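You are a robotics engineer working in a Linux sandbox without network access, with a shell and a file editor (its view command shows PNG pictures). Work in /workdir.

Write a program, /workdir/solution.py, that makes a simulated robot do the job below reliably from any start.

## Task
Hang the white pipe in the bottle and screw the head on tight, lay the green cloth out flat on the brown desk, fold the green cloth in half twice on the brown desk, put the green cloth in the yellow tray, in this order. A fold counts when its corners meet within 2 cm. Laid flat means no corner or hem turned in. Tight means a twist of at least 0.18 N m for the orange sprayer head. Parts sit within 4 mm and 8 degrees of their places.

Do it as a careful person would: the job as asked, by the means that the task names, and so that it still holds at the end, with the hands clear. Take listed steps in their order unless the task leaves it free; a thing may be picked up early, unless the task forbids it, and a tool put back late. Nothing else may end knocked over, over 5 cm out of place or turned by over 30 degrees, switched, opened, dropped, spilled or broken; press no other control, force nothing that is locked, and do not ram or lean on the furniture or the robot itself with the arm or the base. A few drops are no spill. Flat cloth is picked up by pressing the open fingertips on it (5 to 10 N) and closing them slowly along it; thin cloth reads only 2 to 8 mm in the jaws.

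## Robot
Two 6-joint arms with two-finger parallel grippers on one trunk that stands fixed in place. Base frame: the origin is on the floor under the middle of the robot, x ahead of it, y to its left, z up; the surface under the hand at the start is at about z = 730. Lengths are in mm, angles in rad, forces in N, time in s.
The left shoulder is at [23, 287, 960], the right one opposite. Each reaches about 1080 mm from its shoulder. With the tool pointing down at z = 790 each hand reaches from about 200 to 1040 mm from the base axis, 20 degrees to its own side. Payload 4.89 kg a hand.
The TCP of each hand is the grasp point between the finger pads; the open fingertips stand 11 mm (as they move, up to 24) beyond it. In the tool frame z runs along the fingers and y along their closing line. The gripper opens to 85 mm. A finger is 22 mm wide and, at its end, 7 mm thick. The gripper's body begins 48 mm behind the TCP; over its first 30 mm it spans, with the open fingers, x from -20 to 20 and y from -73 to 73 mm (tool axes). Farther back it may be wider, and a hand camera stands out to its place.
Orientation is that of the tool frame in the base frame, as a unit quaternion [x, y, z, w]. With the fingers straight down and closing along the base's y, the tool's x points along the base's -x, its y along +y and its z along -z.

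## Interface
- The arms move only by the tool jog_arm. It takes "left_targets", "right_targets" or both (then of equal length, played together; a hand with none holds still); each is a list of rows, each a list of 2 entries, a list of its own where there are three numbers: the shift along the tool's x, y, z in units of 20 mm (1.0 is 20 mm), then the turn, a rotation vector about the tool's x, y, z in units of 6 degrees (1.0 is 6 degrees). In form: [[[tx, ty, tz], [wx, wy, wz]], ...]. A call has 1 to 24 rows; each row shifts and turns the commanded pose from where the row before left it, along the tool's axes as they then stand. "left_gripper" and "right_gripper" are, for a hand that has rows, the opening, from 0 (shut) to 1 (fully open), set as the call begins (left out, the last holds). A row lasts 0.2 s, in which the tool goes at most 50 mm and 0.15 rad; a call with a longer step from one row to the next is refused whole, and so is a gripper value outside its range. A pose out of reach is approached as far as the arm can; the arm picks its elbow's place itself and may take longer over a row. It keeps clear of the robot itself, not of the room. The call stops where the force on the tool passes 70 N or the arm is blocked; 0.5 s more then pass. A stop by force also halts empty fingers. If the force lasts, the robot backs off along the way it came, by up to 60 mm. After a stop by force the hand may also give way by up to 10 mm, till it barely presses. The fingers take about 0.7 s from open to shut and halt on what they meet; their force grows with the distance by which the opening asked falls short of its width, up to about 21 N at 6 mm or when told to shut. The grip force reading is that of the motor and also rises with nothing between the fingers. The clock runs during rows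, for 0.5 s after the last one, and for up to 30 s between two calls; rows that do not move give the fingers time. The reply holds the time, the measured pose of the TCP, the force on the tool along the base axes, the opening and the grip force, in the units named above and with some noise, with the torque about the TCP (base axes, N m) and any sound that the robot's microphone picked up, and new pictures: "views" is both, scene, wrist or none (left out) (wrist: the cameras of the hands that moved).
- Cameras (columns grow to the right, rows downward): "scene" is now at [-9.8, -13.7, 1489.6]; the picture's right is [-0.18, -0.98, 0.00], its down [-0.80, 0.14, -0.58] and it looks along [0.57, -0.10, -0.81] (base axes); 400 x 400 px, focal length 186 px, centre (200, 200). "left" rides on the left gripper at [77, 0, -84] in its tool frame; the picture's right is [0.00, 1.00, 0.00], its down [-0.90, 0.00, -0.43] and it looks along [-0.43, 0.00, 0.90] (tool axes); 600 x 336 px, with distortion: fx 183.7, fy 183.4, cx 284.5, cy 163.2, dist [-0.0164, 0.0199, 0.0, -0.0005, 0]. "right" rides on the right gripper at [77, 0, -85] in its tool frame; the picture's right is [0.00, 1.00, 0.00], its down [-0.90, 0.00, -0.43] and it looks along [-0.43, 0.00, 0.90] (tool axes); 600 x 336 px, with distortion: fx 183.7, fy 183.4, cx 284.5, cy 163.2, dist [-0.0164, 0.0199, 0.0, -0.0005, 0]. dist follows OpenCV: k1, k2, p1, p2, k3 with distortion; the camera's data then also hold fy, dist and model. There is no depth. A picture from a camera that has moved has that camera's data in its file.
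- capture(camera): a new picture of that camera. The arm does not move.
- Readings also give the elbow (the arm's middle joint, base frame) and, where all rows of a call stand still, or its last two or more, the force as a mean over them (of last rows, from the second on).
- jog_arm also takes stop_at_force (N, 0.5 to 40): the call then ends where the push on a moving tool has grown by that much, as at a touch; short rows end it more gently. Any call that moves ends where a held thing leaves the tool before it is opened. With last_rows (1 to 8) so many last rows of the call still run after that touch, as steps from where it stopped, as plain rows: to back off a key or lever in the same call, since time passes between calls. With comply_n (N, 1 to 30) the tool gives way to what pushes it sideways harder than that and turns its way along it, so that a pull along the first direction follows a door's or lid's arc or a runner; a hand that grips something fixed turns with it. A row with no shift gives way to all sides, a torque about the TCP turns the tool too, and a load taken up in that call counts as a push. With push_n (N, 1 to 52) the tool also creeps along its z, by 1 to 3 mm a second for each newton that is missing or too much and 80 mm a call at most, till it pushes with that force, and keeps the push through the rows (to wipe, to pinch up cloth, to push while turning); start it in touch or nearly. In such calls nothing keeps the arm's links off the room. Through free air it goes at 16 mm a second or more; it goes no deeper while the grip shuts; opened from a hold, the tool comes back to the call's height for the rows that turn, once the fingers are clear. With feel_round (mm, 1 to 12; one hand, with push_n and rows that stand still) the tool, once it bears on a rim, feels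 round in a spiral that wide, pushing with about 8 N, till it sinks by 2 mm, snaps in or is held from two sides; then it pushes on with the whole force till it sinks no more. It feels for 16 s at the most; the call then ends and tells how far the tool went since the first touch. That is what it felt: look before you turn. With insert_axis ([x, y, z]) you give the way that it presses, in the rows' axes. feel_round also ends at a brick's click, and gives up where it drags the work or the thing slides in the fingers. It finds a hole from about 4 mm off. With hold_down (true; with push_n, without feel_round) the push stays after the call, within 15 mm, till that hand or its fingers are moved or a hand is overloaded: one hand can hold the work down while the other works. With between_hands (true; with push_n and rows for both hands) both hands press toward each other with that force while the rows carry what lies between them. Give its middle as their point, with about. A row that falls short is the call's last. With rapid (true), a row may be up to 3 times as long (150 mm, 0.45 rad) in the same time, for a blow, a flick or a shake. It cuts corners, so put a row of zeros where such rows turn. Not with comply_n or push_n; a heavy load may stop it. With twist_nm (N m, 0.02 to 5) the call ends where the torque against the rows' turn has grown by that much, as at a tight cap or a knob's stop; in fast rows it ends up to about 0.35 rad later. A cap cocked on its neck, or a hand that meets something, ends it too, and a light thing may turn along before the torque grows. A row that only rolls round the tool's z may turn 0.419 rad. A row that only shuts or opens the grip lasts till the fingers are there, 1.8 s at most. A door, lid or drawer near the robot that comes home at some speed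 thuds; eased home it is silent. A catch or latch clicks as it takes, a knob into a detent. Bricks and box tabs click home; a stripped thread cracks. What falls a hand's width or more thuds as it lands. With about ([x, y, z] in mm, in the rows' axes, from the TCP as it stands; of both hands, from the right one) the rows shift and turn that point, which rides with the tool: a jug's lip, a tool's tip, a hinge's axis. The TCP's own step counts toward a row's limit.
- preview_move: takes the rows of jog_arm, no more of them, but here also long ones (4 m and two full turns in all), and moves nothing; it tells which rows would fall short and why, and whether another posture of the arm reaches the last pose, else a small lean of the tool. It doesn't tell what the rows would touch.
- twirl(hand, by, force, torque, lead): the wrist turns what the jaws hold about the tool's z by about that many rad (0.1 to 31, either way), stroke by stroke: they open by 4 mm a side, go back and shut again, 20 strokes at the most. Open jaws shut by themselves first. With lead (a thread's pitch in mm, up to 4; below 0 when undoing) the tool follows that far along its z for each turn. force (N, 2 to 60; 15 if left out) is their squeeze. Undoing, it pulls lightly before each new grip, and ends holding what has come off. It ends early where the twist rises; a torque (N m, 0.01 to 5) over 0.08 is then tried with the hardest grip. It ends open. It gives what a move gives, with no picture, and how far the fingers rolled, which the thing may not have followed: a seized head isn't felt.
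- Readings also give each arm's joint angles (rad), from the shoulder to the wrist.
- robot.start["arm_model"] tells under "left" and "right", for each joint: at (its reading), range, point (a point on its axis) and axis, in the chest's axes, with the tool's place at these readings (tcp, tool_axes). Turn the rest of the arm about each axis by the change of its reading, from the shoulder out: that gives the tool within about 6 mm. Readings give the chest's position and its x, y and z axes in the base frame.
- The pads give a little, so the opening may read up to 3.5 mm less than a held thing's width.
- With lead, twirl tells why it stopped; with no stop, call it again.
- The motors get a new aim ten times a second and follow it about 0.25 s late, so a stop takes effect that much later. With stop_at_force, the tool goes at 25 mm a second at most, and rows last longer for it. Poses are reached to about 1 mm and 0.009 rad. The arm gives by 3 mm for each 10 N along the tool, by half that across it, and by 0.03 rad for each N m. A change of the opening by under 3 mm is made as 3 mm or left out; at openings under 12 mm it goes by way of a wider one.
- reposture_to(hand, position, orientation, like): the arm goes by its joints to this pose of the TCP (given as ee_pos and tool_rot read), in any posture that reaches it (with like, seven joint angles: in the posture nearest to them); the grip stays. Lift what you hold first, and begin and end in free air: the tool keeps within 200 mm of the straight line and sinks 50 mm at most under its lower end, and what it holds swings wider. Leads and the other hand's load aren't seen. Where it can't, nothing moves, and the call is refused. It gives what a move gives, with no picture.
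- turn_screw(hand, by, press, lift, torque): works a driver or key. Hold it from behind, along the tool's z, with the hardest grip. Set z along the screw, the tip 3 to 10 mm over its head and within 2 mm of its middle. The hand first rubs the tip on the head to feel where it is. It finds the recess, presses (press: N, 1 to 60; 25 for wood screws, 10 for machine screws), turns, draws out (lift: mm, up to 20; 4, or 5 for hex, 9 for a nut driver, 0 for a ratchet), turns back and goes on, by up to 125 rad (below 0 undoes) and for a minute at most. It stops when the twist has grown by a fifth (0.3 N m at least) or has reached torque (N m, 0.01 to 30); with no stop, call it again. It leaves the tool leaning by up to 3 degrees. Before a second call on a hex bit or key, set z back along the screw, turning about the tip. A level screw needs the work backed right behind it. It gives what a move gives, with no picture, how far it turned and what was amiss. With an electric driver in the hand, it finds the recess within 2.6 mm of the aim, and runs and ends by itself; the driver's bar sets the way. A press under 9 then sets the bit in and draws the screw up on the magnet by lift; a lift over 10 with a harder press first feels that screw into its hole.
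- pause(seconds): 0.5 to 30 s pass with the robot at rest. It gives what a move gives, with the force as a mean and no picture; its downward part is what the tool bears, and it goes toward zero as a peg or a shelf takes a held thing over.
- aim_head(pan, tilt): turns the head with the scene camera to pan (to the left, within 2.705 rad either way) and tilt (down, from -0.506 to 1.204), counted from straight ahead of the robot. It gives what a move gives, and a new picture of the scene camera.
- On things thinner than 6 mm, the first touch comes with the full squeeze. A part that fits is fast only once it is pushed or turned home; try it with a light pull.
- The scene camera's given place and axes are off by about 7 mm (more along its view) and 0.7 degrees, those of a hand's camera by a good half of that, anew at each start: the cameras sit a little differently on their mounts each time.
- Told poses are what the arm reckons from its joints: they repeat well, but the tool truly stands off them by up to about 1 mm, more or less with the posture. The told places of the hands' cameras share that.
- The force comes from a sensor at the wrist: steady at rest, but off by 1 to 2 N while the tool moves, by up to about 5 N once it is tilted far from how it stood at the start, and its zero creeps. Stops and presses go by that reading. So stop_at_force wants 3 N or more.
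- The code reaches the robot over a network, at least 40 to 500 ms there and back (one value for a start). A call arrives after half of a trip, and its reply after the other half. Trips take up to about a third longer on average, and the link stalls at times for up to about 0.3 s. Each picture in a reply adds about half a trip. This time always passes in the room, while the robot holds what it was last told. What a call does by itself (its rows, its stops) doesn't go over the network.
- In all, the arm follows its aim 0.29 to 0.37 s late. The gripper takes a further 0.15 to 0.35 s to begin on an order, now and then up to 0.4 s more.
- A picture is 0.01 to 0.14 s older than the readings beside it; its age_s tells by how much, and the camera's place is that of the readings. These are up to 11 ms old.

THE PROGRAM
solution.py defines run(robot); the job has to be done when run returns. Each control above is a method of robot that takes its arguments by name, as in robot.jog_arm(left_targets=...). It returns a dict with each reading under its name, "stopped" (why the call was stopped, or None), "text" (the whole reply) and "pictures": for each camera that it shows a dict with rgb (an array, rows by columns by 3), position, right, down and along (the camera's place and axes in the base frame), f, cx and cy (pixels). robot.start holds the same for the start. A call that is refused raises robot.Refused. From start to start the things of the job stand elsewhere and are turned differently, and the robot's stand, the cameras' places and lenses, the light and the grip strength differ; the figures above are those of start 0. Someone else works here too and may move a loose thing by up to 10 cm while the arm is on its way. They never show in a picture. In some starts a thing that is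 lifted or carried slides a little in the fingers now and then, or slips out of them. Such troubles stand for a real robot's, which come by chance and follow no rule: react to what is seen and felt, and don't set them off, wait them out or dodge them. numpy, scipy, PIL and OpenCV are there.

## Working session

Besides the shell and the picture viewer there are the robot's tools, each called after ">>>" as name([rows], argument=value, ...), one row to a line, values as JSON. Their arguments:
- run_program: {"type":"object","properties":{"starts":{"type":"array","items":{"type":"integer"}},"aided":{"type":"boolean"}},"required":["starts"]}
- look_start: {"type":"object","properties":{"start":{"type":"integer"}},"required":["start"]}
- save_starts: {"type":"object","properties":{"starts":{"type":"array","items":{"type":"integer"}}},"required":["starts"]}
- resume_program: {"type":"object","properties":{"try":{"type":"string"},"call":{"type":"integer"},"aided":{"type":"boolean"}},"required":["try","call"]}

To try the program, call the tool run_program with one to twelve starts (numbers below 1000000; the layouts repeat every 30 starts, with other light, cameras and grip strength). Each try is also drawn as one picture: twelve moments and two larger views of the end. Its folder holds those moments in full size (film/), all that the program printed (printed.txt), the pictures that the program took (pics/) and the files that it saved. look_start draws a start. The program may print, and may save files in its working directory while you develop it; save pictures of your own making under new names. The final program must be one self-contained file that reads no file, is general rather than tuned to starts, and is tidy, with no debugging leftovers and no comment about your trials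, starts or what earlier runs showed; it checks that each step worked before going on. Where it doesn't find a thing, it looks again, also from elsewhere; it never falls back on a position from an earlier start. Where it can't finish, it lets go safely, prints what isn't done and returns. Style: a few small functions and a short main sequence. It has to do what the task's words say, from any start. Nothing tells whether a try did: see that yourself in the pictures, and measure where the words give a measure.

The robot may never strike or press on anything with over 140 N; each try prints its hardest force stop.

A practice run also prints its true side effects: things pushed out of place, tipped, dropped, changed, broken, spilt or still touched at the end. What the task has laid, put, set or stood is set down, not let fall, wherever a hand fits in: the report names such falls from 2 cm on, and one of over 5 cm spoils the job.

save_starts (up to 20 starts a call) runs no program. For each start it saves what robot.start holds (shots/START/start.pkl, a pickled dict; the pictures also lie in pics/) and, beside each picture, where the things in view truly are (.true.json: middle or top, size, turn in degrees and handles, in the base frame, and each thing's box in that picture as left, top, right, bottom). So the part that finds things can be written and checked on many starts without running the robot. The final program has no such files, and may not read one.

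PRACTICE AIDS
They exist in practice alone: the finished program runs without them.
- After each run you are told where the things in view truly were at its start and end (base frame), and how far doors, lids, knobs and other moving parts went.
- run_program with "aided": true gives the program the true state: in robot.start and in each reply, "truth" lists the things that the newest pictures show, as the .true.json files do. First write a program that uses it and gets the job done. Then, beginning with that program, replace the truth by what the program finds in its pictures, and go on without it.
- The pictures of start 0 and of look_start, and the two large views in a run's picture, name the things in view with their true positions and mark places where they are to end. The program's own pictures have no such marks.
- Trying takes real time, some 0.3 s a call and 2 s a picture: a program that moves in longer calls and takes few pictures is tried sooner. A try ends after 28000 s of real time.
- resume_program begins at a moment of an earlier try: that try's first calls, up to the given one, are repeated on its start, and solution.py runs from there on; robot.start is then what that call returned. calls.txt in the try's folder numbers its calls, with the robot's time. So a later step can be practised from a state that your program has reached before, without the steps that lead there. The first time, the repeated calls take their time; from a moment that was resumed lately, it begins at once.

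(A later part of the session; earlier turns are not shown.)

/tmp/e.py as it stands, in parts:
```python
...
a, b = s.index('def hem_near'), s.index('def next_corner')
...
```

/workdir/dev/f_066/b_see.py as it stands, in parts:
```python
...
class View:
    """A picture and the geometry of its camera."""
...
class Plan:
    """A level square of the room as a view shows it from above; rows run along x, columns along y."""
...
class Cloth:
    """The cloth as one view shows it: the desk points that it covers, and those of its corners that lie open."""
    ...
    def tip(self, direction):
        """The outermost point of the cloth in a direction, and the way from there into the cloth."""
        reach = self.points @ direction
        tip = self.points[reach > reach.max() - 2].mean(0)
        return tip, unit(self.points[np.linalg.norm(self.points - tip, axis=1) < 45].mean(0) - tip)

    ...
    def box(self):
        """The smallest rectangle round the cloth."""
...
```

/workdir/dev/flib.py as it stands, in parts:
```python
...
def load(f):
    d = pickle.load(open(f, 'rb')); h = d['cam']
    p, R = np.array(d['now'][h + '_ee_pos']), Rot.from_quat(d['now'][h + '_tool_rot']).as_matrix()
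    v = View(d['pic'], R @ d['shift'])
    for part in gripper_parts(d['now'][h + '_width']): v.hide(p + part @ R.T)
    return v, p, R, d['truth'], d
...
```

View /workdir/tmp/m.png

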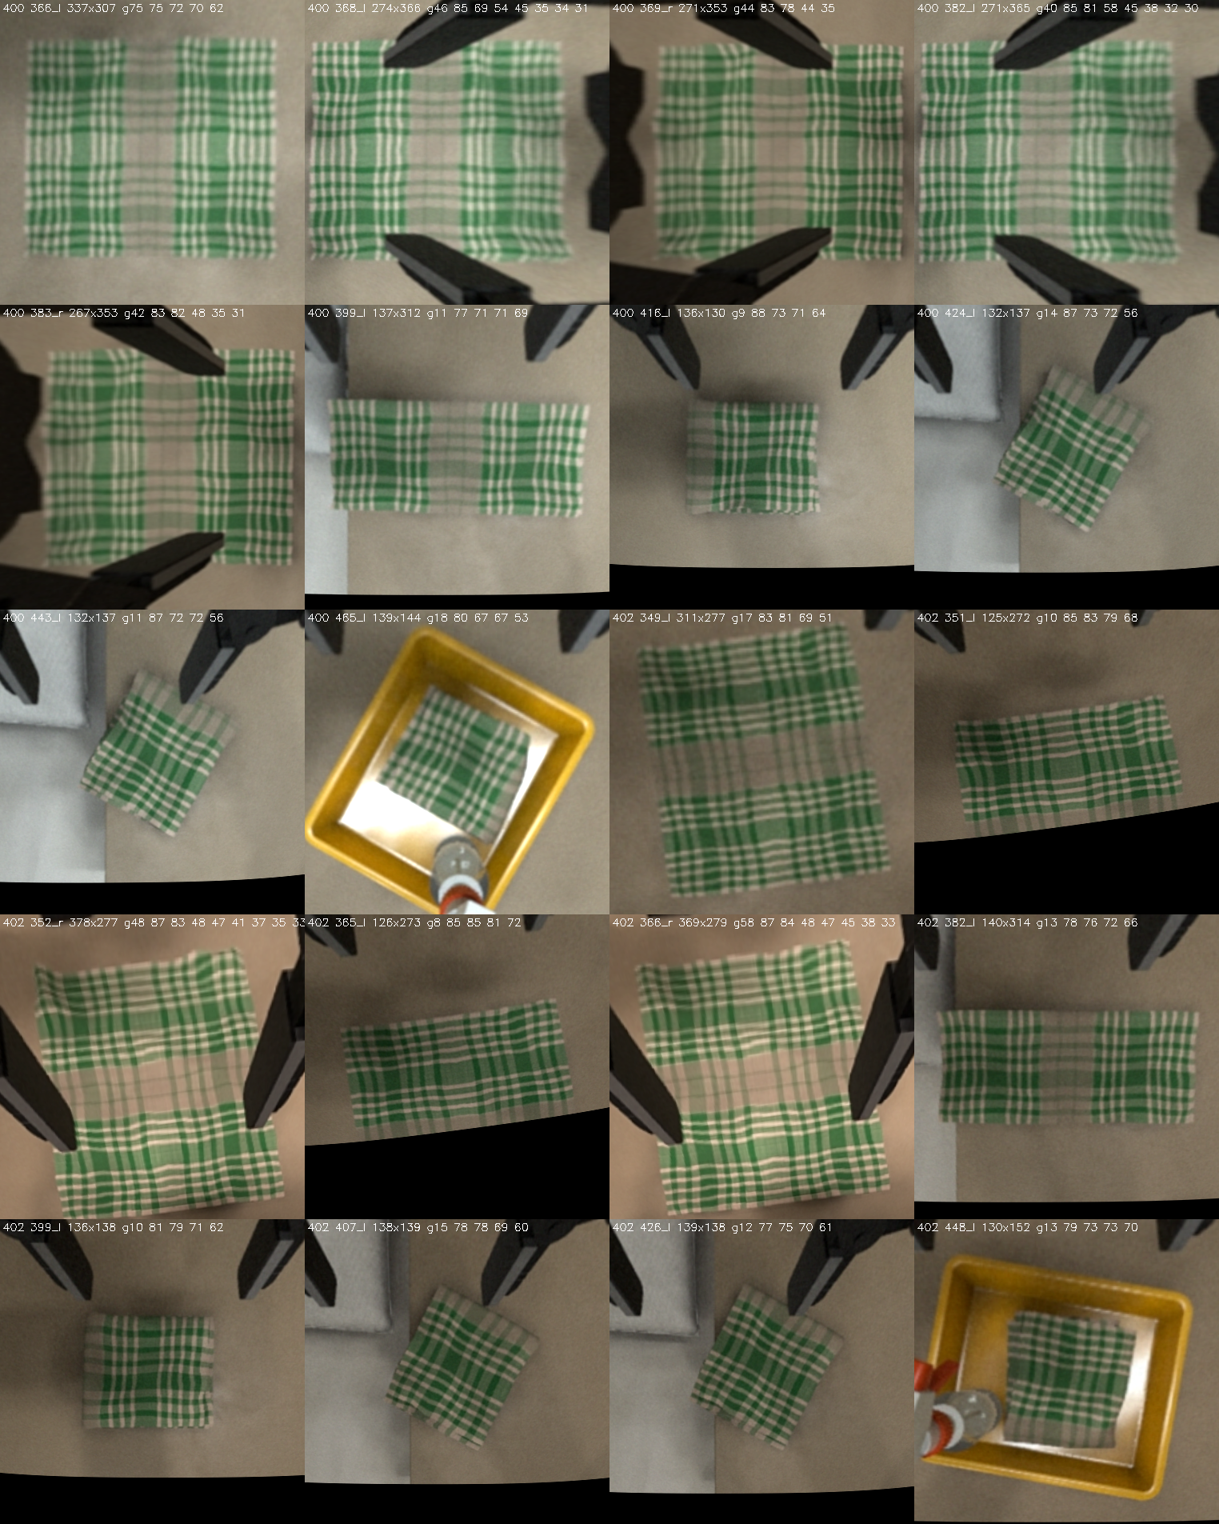

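```bash
cd /workdir/dev; ls; cat f/x_iron.py; python3 s.py 064 f | cut -c1-900
```

```text
arc.py
base.py
bottle.py
bottle_old.py
c.sh
chain.py
cl.py
cloth.py
cloth_old.py
core.py
cv.py
dbg.py
e1.py
e10.py
e11.py
e12.py
e13.py
e14.py
e15.py
e16.py
e17.py
e18.py
e19.py
e2.py
e20.py
e21.py
e22.py
e23.py
e24.py
e25.py
e26.py
e27.py
e28.py
e29.py
e3.py
e30.py
e31.py
e32.py
e33.py
e34.py
e35.py
e36.py
e37.py
e38.py
e4.py
e5.py
e6.py
e7.py
e8.py
e9.py
ends.py
f
f2.py
f_050
f_051
f_058
f_063
f_064
f_065
f_066
final_066.py
flat.py
flib.py
fold.py
ft.py
hist.py
kc.py
kh.py
kin_test.py
kt.py
last.sh
lg.sh
mix.py
mk.sh
mkf.sh
mkres.py
mkres2.py
mock.py
mont.py
moved.py
ortho.py
parts.py
pics.sh
pre.py
raw.py
rep.py
rv.py
s.py
see.py
seq.py
sh.py
sheet.py
sq.sh
st1.py
t_a.py
t_air.py
t_b.py
t_c.py
t_c2.py
t_cal.py
t_cal2.py
t_cal3.py
t_clean.py
t_close.py
t_d.py
t_e.py
t_e2.py
t_ear.py
t_ear2.py
t_ear3.py
t_ear4.py
t_f.py
t_fh.py
t_fin.py
t_first.py
t_first2.py
t_flat.py
t_g.py
t_h.py
t_h2.py
t_hem.py
t_hem2.py
t_hv.py
t_in.py
t_in2.py
t_init.py
t_insp.py
t_k.py
t_later.py
t_p.py
t_pil.py
t_r.py
t_roll.py
t_s.py
t_seq.py
t_tip.py
t_tip2.py
t_trail.py
t_tray.py
t_tray2.py
t_u.py
t_v.py
tell.py
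tlib.py
top.py
v.py
zc.py

def ideal(i):
    K = TK(); m = at((K[0] + K[2]) / 2, DESK); d = unit(at(K[0] - K[2], 0)); a = 2 * np.arctan(276 / 314); half = np.hypot(*SIDES) / 2
    cands = [m + s * half * turn(UP * t) @ d for s in (1, -1) for t in (a, -a)]
    if i in (0, 2): p = at(K[i], DESK)
    else:
        short = {1: 0, 3: 2}[i] if dist(K[0], K[1]) < dist(K[1], K[2]) else {1: 2, 3: 0}[i]
        p = min((c for c in cands if abs(dist(c, at(K[short], DESK)) - 276) < 15), key=lambda c: dist(c, K[i]))
    return p, unit(m - p)
def state(tag, i):
    p, e = ideal(i); K = TK(); log('!', tag, 'in%d side%d z%d' % ((K[i] - p) @ e, (K[i] - p) @ normal(e), K[i][2] - DESK), 'd%d' % dist(K[1][:2], K[3][:2]))

def jog(self, rows, grip=None, **options):
    if grip is not None: options.update({hand + "_gripper": grip / 85 for hand in rows})
    for first in range(0, max(map(len, rows.values())), 24):
        self.now = self.robot.jog_arm(**{h + "_targets": r[first:first + 24] for h, r in rows.items()}, **options)
        if "limit" in (self.now["stopped"] or ""): log('! LIMIT')
        if self.now["stopped"]: return False
    return True
Rig.jog = jog
def dab(rig, hand, i, start, stops, force, hold, lift=3.5):
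    p, e = ideal(i); R = across(normal(e), bearing(-e))
    if not reachable(hand, at(p, TOUCH), R): R = across(normal(e), bearing(e))
    rig.go(hand, at(p + start * e, TOUCH + 30), R, grip=0); rig.go(hand, at(p + start * e, TOUCH + lift), R)
    for s in stops:
        p, e = ideal(i)
        rig.go(hand, at(p + s * e, TOUCH + lift), R, step=6); state(' brushed to %d' % s, i)
        force > 1 and rig.jog({hand: [STILL] * hold}, push_n=force); state(' pressed F%d z%.1f' % (rig.now[hand + '_ft_force'][2], rig.place(hand)[2] - TOUCH), i)
        rig.go(hand, at(rig.place(hand), TOUCH + lift + force * 0.3))
    rig.shift([hand], 40 * UP); state('lifted', i)


def stage(rig, tray, edge, start):
    rig.look('left')
    i = 3; hand = 'left'; other = 'right'
    p, e = ideal(i)
    touch_down(rig, {other: (p + 300 * e, tool_down(np.pi - SIDE[other] * 0.5))}, 0); rig.shift([other], -2 * UP)
    def shots():
        for h, pitch in ((np.pi - 0.8, 0.0), (np.pi, 0.45), (np.pi / 2, 0.45)):
            rig.look_from('left', at(p + 20 * e + 118 * np.tan(pitch) * way(h), DESK + 118 + 20 * (pitch == 0)), h, max(pitch, 0.25))
    shots()
    dab(rig, hand, i, 60, [-25], 0.5 + 0.5, 1, 3)
    shots()
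302: |#297 p2.4,2.4 S282 F0 3/4 F1 3/5 [140x314 g12] over16 19/-5 18/-6 err 1,-2 1,0 s 19/-5 18/-6 > 22/1 20/0 w2.4 bite15 arc max33 6/-3/2 1/-4/2 4/4/18 -12/4/29 t33 F2 max16 3/-1/2 -1/-4/2 3/5/15 -5/0/14 t17 P max13 3/-1/2 -1/-3/2 4/3/9 -5/0/12 t15 [141x136 g12] 85:6/-1 81:136/-2 K5/3 moved max13 t15 over-287 h3.14 2,2 run11 moved max15 t14 over24 h1.15 0,-6 t71/1 rim 14.10 [-62.0, 248.0] t80/1 moved max15 t14 over25 h1.11 0,-5 s 32/-9 32/-8 31/1 29/5 > 32/14 33/14 28/19 26/22 w3.9 slant0 air max12 t453 down max12 t59 T0 max14 1/0/18 -3/-3/17 3/5/7 -1/-2/5 t28 T max9 2/0/12 -1/-2/11 1/4/7 -1/-3/5 t28 [136x139 g19] t80/2 rim 14.10 [-3.0, -213.0] t74/0 END max9 t27 t942
303: |#250 p2.4,2.4 S282 F0 6/7 F1 6/9 [140x314 g11] over18 20/3 15/-3 err -1,0 0,0 s 20/3 15/-3 > 20/3 16/-1 w2.4 bite15 arc max29 5/-1/1 0/-4/1 5/4/7 -10/2/25 t28 F2 max19 4/0/1 -1/-3/1 4/2/6 -7/0/16 t19 P max19 4/0/1 0/-2/1 3/0/7 -8/0/16 t16 [140x135 g11] 85:8/-6 82:138/-5 K5/1 moved max19 t16 over-289 h3.14 2,2 run15 moved max23 t15 over23 h1.13 -5,-5 t83/1 rim 14 [-66.0, 249.0] t83/2 moved max23 t15 over24 h1.11 -2,-4 s 30/-6 30/-5 31/2 25/14 > 30/14 30/14 30/17 23/23 w4.5 slant0 air max18 t448 down max19 t59 T0 max10 0/0/13 -4/0/13 4/2/7 0/-1/5 t48 T max10 0/0/13 -4/0/13 4/2/7 0/-1/5 t48 [123x147 g19] AGAIN the cloth did not land neatly in the tray#329
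304: |#206 p2.4,2.9 S282 F0 3/6 F1 3/6 [139x311 g9] over20 21/-4 18/-4 err 2,1 0,2 s 21/-4 18/-4 > 22/-1 19/-2 w2.4 bite16 arc max18 4/3/12 -6/3/15 4/-1/1 -1/-6/1 t32 F2 max11 4/2/6 -6/1/7 3/1/1 -2/-4/1 t22 P max11 4/1/7 -6/1/7 3/1/1 -2/-3/1 t22 [139x139 g15] 83:-7/-2 78:136/-2 K-3/4 moved max11 t22 over-296 h3.09 5,-3 run34 moved max15 t23 over25 h1.05 -5,-3 t85/2 rim 14.10 [-65.0, 250.0] t86/2 moved max15 t23 over25 h1.05 -6,-3 s 31/3 26/5 29/-7 30/-7 > 29/19 25/17 29/13 31/13 w4.0 slant0 air max14 t447 down max15 t55 T0 max12 4/2/5 -1/-2/5 2/-1/14 -4/0/13 t42 T max12 4/3/6 -2/-2/5 2/-1/14 -5/0/13 t42 [131x130 g18] t85/2 rim 14.10 [216.0, -113.0] t83/1 END max12 t42 t645
308: |#215 p2.5,2.9 S282 F0 5/5 F1 5/5 [138x314 g10] over18 18/-8 15/-8 err 1,0 -1,1 s 18/-8 15/-8 > 20/-4 17/-5 w2.5 bite18 arc max36 5/2/14 -15/4/28 7/-1/1 3/-5/2 t33 F2 max21 4/0/8 -8/5/18 4/-1/1 0/-4/2 t18 P max21 4/0/8 -8/5/18 4/0/1 0/-4/2 t18 [136x136 g10] 80:131/2 78:-8/2 K-4/9 moved max21 t18 over-296 h3.14 4,-4 run29 moved max28 t17 over27 h1.09 -5,-3 t89/2 rim 14 [9.0, 250.0] t90/2 moved max28 t17 over29 h1.07 -1,0 s 34/2 24/17 32/-9 33/-10 > 31/20 19/26 33/14 34/14 w4.0 slant0 air max22 t455 down max23 t62 T0 max15 -6/1/5 8/3/5 -1/0/12 -1/-3/10 t19 T max14 -5/1/5 8/3/5 -1/-1/11 -1/-3/10 t19 [128x136 g7] t90/2 rim 14 [120.0, -328.0] t82/2 END max15 t19 t631
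309: |#194 p2.7,2.4 S282 F0 3/5 F1 6/13 [136x312 g19] over18 12/-12 21/-2 err 2,2 -2,0 s 12/-12 21/-2 > 19/-3 21/0 w2.4 bite18 arc max35 2/-5/4 5/-1/1 -12/2/31 5/4/16 t35 F2 max15 -1/-4/3 1/0/1 -3/1/16 2/2/9 t16 P max13 -1/-3/2 1/0/1 -3/2/13 2/1/9 t15 [140x128 g6] 88:0/2 82:130/0 K4/0 moved max13 t15 over-287 h3.14 -4,3 run7 moved max16 t15 over23 h1.11 7,0 t76/2 rim 13.90 [-65.0, 250.0] t81/3 moved max16 t15 over21 h1.11 6,-2 s 27/1 24/-5 21/11 24/8 > 26/13 24/11 19/19 22/18 w4.1 slant0 air max11 t444 down max11 t54 T0 max11 -2/0/10 0/-3/15 -2/0/5 3/3/6 t19 T max11 -2/0/10 0/-3/15 -2/0/5 3/3/6 t19 [136x131 g11] t81/2 rim 13.90 [207.0, -370.0] t88/2 END max11 t19 t602
310: |#336 p2.5,2.5 S282 F0 9/16 F1 10/17 [140x314 g11] over20 21/-10 14/-10 err 2,1 0,-2 s 21/-10 14/-10 > 24/-4 17/-5 w2.9 bite18 arc max34 7/0/1 -1/-1/12 6/1/15 -13/1/28 t35 F2 max18 4/0/1 -3/-2/11 5/1/14 -7/0/15 t16 P max16 4/0/1 -1/-2/9 5/0/10 -7/1/12 t17 [138x134 g10] 83:5/-5 81:134/-3 K-2/-2 moved max16 t17 over-293 h3.14 -2,-2 run16 moved max18 t15 over25 h1.08 -1,0 t84/1 rim 14.10 [-65.0, 249.0] t89/2 moved max18 t15 over26 h1.06 0,0 s 26/-2 27/6 28/6 20/11 > 25/11 24/18 25/20 19/17 w4.0 slant0 air max13 t448 down max14 t55 T0 max11 1/-3/12 -3/-1/7 3/5/6 -2/-1/5 t37 T max10 2/-3/12 -3/-1/7 3/5/6 -2/-1/5 t37 [141x131 g11] t88/2 rim 14.10 [41.0, -370.0] t74/3 END max10 t36 t923
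312: 
314: |#297 p2.7,2.3 S282 F0 11/13 F1 10/13 [138x312 g20] over16 21/-2 11/1 err 7,1 -3,-5 s 21/-2 11/1 > 22/0 11/1 w2.7 bite14 arc max34 11/-5/7 0/-6/1 5/1/25 -16/10/19 t30 F2 max33 10/-5/7 0/-5/1 6/0/22 -16/10/18 t30 P max35 11/-5/7 0/-6/1 5/0/8 -18/11/12 t30 [138x126 g11] 85:4/3 83:133/2 K9/7 moved max35 t30 over-287 h3.14 0,-3 run15 moved max37 t29 over27 h1.10 -3,1 t79/0 rim 14.10 [10.0, 247.0] t81/1 moved max37 t29 over25 h1.11 -5,-1 s 38/0 29/-13 29/7 9/11 > 35/20 30/12 30/18 7/16 w4.4 slant0 air max39 t456 down max39 t61 T0 max34 2/-10/7 1/1/18 11/-7/6 -14/16/7 t33 T max34 2/-10/5 1/0/15 10/-6/5 -15/16/7 t33 [135x138 g17] t81/0 rim 14.10 [248.0, -232.0] t77/1 END max35 t33 t852
315: |#203 p2.9,2.9 S282 F0 5/5 F1 2/5 [138x312 g16] over20 18/-9 20/-7 err 0,-7 -6,3 s 18/-9 20/-7 > 21/-2 22/1 w2.9 bite20 arc max21 3/-6/6 2/-1/3 -4/5/22 -2/3/17 t31 F2 max11 2/-5/4 1/0/3 -3/2/9 0/2/7 t16 P max11 2/-5/4 1/0/2 -3/2/9 0/2/6 t16 [138x128 g8] 85:2/7 79:132/3 K5/9 moved max11 t16 over-283 h3.14 0,7 run10 moved max22 t14 over27 h1.11 3,-3 t90/3 rim 13.90 [13.0, 247.0] t90/2 moved max22 t14 over27 h1.11 4,-3 s 28/-17 27/-18 30/8 32/5 > 35/18 32/16 28/20 30/20 w4.3 slant0 air max11 t454 down max11 t61 T0 max9 2/-2/13 0/2/14 0/1/5 -1/0/9 t19 T max9 1/-2/13 0/2/14 0/1/5 -1/-1/8 t19 [141x127 g11] t89/2 rim 13.90 [180.0, -342.0] t79/3 END max9 t19 t620
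318: |#357 p2.5,3.2 S282 F0 8/8 F1 9/11 [138x312 g10] over14 18/-8 16/2 err 3,-2 -1,-1 s 18/-8 16/2 > 21/1 16/5 w2.9 bite12 arc max30 3/-3/11 2/-1/1 -6/2/30 1/2/15 t34 F2 max14 2/-1/7 0/0/1 -3/0/15 0/1/10 t15 P max14 2/-1/6 0/0/1 -3/1/15 1/0/9 t15 [136x127 g7] 87:5/0 80:135/0 K9/1 moved max14 t15 over-288 h3.12 -1,6 run13 moved max27 t13 over27 h1.04 4,-4 t83/3 rim 14 [-66.0, 249.0] t85/3 moved max27 t13 over27 h1.04 4,-3 s 35/-1 27/-15 31/12 32/4 > 33/17 29/13 27/24 30/19 w4.3 slant0 air max7 t451 down max8 t59 T0 max12 0/0/8 -2/-4/15 0/0/5 2/3/6 t18 T max11 0/0/8 -1/-5/14 0/0/5 1/3/7 t18 [136x134 g12] t86/3 rim 14 [249.0, -146.0] t80/3 END max12 t18 t1067
322: |#215 p2.7,2.7 S282 F0 4/8 F1 4/8 [138x314 g10] over14 22/-1 18/1 err 4,-5 -2,-5 s 22/-1 18/1 > 22/3 18/3 w2.4 bite8 arc max19 1/-3/6 -2/0/1 0/2/20 0/0/18 t33 F2 max9 1/0/2 -2/3/1 0/-1/8 1/-1/6 t14 P max9 1/0/2 -2/3/1 0/-1/9 1/-1/8 t14 [137x128 g6] 88:2/-1 82:132/0 K5/-1 moved max9 t14 over-295 h3.12 -2,1 run19 moved max12 t14 over25 h1.04 4,-2 t74/4 rim 14.10 [12.0, 247.0] t75/4 moved max12 t14 over26 h1.05 4,-2 s 30/-1 24/-3 30/8 31/6 > 29/15 24/11 28/21 29/19 w4.5 slant0 air max5 t449 down max4 t55 T0 max14 -3/0/14 -3/4/15 4/-2/5 2/-3/6 t24 T max14 -2/0/14 -3/4/15 4/-2/5 2/-3/6 t24 [138x136 g14] t78/4 rim 14.10 [24.0, -306.0] t76/3 END max14 t24 t756
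328: 
```

```bash
cd /workdir/runs; grep -h "^! fits" 05[5-9]*/log.txt 06*/log.txt 2>/dev/null | sed 's/sides.*z//' | awk '{print}' | wc -l; for r in 06[2-5]*; do echo -n "$r: "; grep -h "^! fits" $r/log.txt | sed 's/! fits//; s/sides.*z/z/' | tr '\n' '|'; echo; done
```

```text
96
062_start252: 
063_start272:  82 76 85 83 z 2 1 1 16| 82 78 86 82 z 2 1 1 16|
063_start273:  84 73 76 80 z 13 2 12 1| 85 80 80 81 z 10 2 12 1|
063_start276: 
063_start278:  54 83 66 80 z 7 1 8 13| 76 82 75 85 z 10 1 2 7|
063_start280:  84 72 76 73 z 6 1 11 7| 84 78 83 80 z 5 1 9 5|
063_start281: 
063_start282:  75 84 74 83 z 1 1 1 8| 79 84 80 84 z 1 1 1 7|
063_start284:  79 77 81 75 z 1 1 5 2| 82 79 82 80 z 1 1 4 2|
063_start285:  87 78 86 69 z 2 1 6 6| 87 83 87 78 z 2 1 6 3|
063_start288:  66 79 86 84 z 1 10 1 1| 73 85 86 84 z 1 4 1 1|
063_start294:  86 76 80 72 z 1 1 1 10| 87 80 84 75 z 1 1 1 6|
063_start298:  49 79 79 76 z 11 1 1 11| 77 80 83 79 z 8 1 1 9|
064_start302:  77 80 71 82 z 1 1 1 1| 84 81 75 81 z 1 1 1 1|
064_start303:  77 75 73 85 z 4 15 1 1| 81 80 79 85 z 4 12 1 1|
064_start304:  77 84 75 82 z 1 1 1 3| 78 83 81 81 z 1 1 1 3|
064_start308:  79 74 73 85 z 1 16 3 1| 81 81 80 85 z 1 14 1 1|
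064_start309:  75 86 66 85 z 1 4 5 4| 81 84 73 86 z 1 5 3 4|
064_start310:  77 77 78 85 z 1 11 13 1| 81 80 80 86 z 1 9 13 1|
064_start312: 
064_start314:  71 70 84 81 z 1 1 10 5| 78 75 79 84 z 1 1 11 5|
064_start315:  71 88 77 85 z 5 1 1 2| 80 89 83 86 z 3 1 3 1|
064_start318:  64 66 78 85 z 1 1 9 1| 81 81 77 85 z 1 2 9 1|
064_start322:  74 82 86 86 z 1 1 3 4| 81 84 85 88 z 1 1 4 4|
064_start328: 
065_start332:  85 77 84 77 z 1 1 1 1| 86 78 85 79 z 1 1 1 1|
065_start340:  88 76 58 54 z 1 19 1 7| 86 70 79 76 z 1 23 1 9|
065_start342:  65 84 75 86 z 6 1 12 5| 81 81 79 68 z 7 1 8 1|
065_start344:  85 73 87 79 z 1 1 7 1| 87 81 86 81 z 1 1 7 1|
065_start348:  68 66 89 79 z 2 1 1 9| 71 77 87 65 z 2 2 1 1|
065_start358:  83 60 83 79 z 1 1 1 16| 85 70 85 80 z 1 1 1 10|
065_start362:  81 74 77 84 z 1 1 8 1| 85 76 84 81 z 1 3 5 1|
065_start370:  83 86 71 80 z 1 3 1 1| 84 69 80 79 z 1 1 1 1|
065_start372:  84 79 85 86 z 8 3 1 6| 0 0 85 82 z 4 1 1 9|
065_start374:  77 82 64 85 z 1 1 4 5| 82 81 77 76 z 1 1 1 1|
065_start378:  84 84 59 60 z 15 1 8 9| 85 84 76 74 z 13 1 1 11|
065_start388:  72 76 81 67 z 22 1 1 7| 75 78 83 77 z 19 1 1 2|
```

```bash
cd /workdir/dev; ls /workdir/runs/066_start401/pics/*.png | xargs -n1 basename | tr '\n' ' '; python3 t_fin.py 260 0.72 4 066/401/-22:-13
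```

```text
000_left.png 000_right.png 000_scene.png 005_right.png 008_right.png 023_right.png 027_right.png 031_right.png 035_right.png 038_right.png 042_right.png 052_right.png 059_left.png 071_right.png 075_right.png 078_right.png 082_right.png 094_right.png 156_right.png 159_left.png 161_left.png 164_left.png 166_left.png 173_left.png 182_right.png 197_right.png 213_left.png 222_left.png 224_left.png 225_right.png 238_left.png 239_right.png 257_left.png 274_left.png 283_left.png 286_right.png 299_right.png 302_left.png 324_left.png 329_right.png 342_right.png 
```

View /workdir/tmp/m.png

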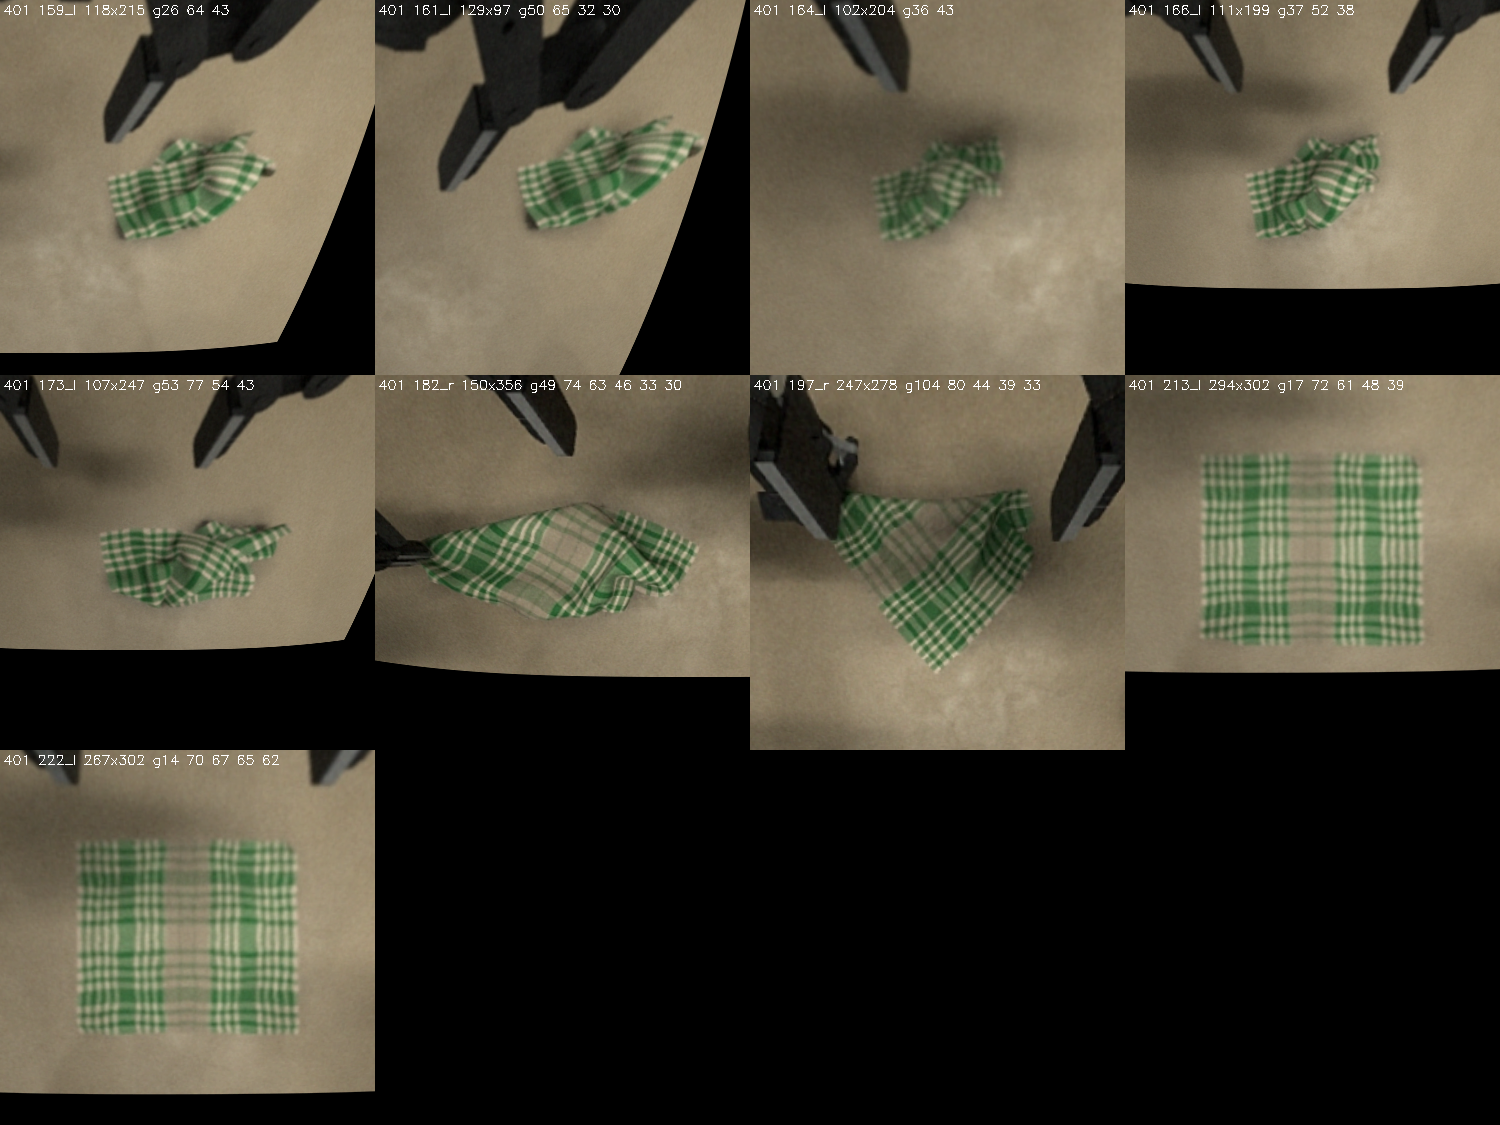

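```bash
cd /workdir/dev; cat > /tmp/z.py <<'EOF'
import sys,glob,json,numpy as np,cv2
sys.path.insert(0,'/workdir/dev'); import final_066 as S
from PIL import Image
def V(f):
    j=json.load(open(f+'.json')); j['rgb']=np.array(Image.open(f+'.png').convert('RGB')); return S.View(j)
d='/workdir/runs/066_start401/pics/'
v=V(d+'222_left'); cl=S.Cloth(v,S.BENCH); b=cl.box(); c=b.middle+b.depth/2*b.ahead-b.width/2*b.left
t=[]
for n in '213_left','222_left','224_left','225_right','238_left','239_right':
    v=V(d+n); print(n,(v.eye-c).round()); t.append(S.Plan(v,c+[-15,15,0],50,732,1/3.6).rgb[::-1,::-1])
v=V(d+'324_left'); cl=S.Cloth(v,np.array([495,-25,730.])); c=cl.tip(-S.Y)[0]; t.append(S.Plan(v,c,50,745,1/3.6).rgb[::-1,::-1])
v=V(d+'342_right'); t.append(S.Plan(v,np.array([572,-360,745.]),50,745,1/3.6).rgb[::-1,::-1])
Image.fromarray(np.clip(1.3*np.vstack([np.hstack(t[:4]),np.hstack(t[4:])]),0,255).astype(np.uint8)).save('/workdir/tmp/m.png')
EOF
python3 /tmp/z.py
```

```text
213_left [-126.  154.  439.]
222_left [-128.  154.  439.]
224_left [-139.  388.  234.]
225_right [-141.  -80.  236.]
238_left [-139.  387.  234.]
239_right [-141.  -80.  236.]
```

View /workdir/tmp/m.png

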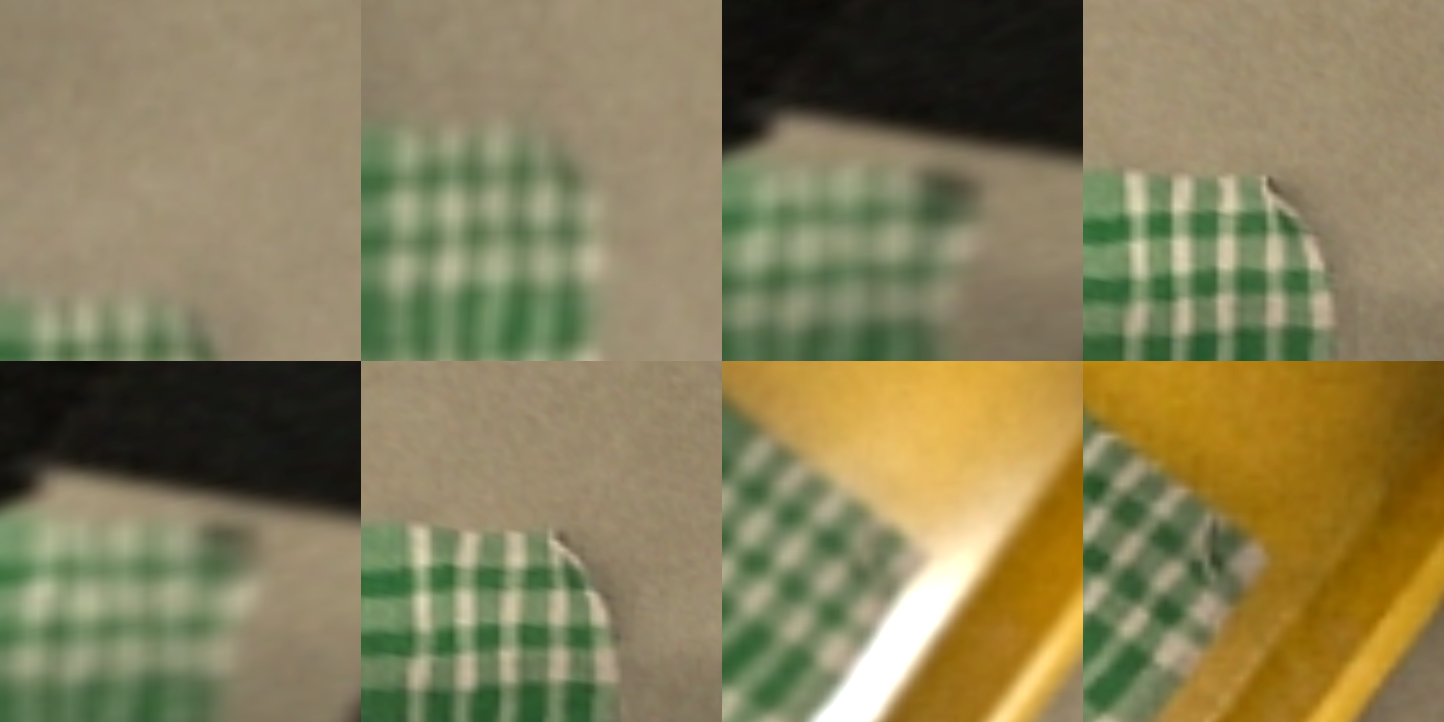

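```bash
cd /workdir/dev; python3 t_fin.py 270 0.46 6 066/400/22:-13
```

```text
(no output)
```

View /workdir/tmp/m.png

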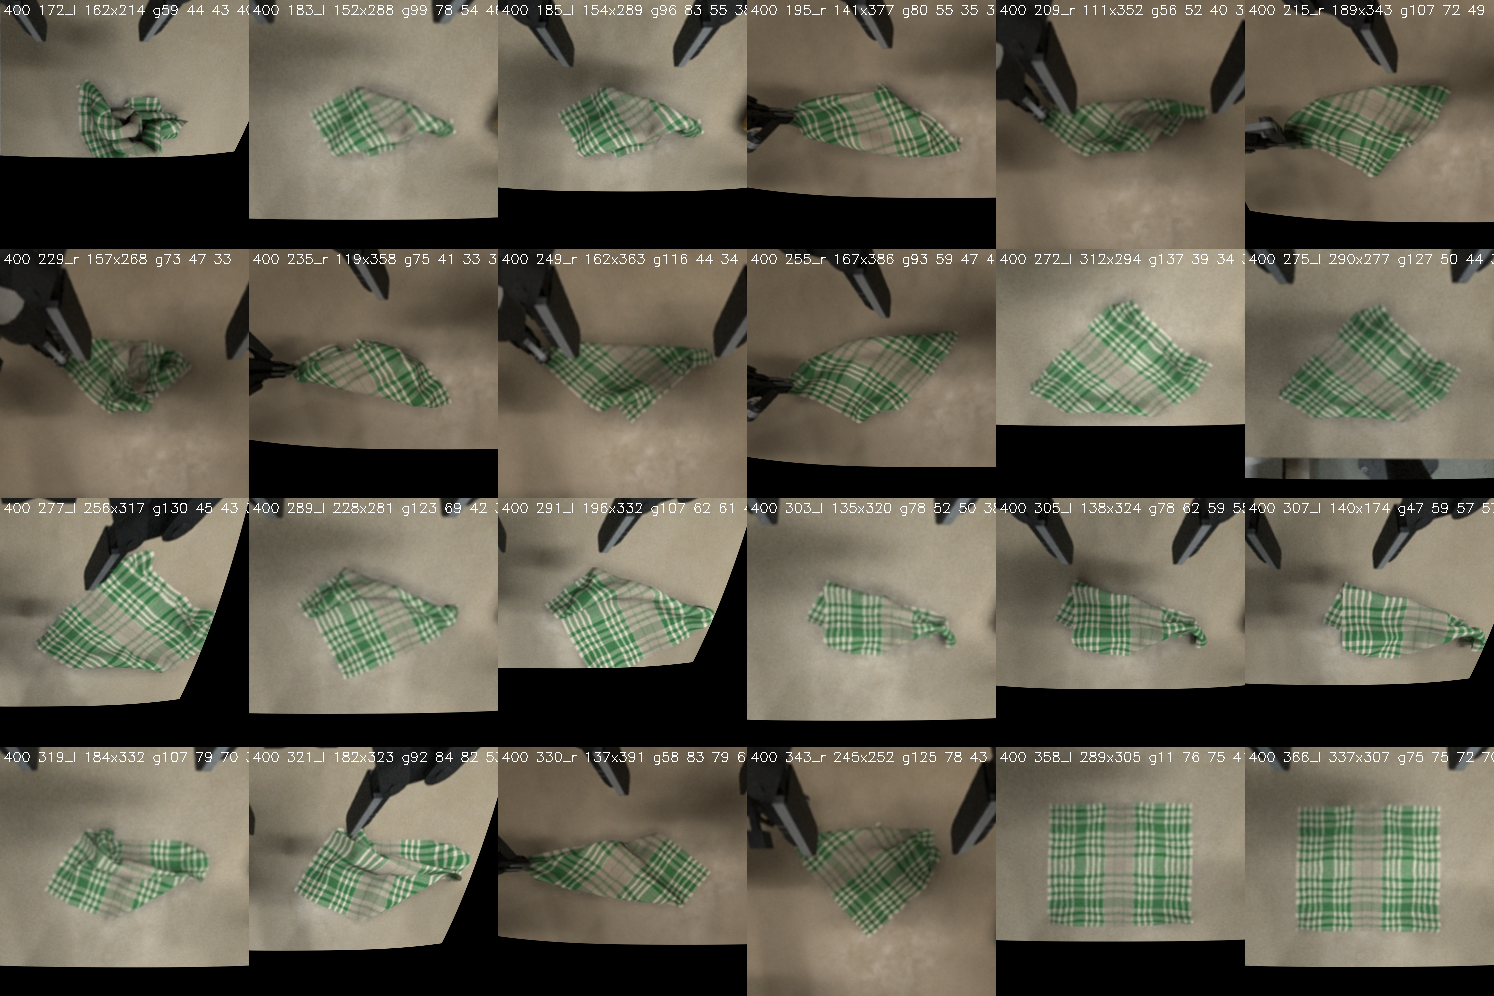

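```bash
cd /workdir/dev; python3 t_fin.py 270 0.46 6 066/402/21:-13
```

```text
(no output)
```

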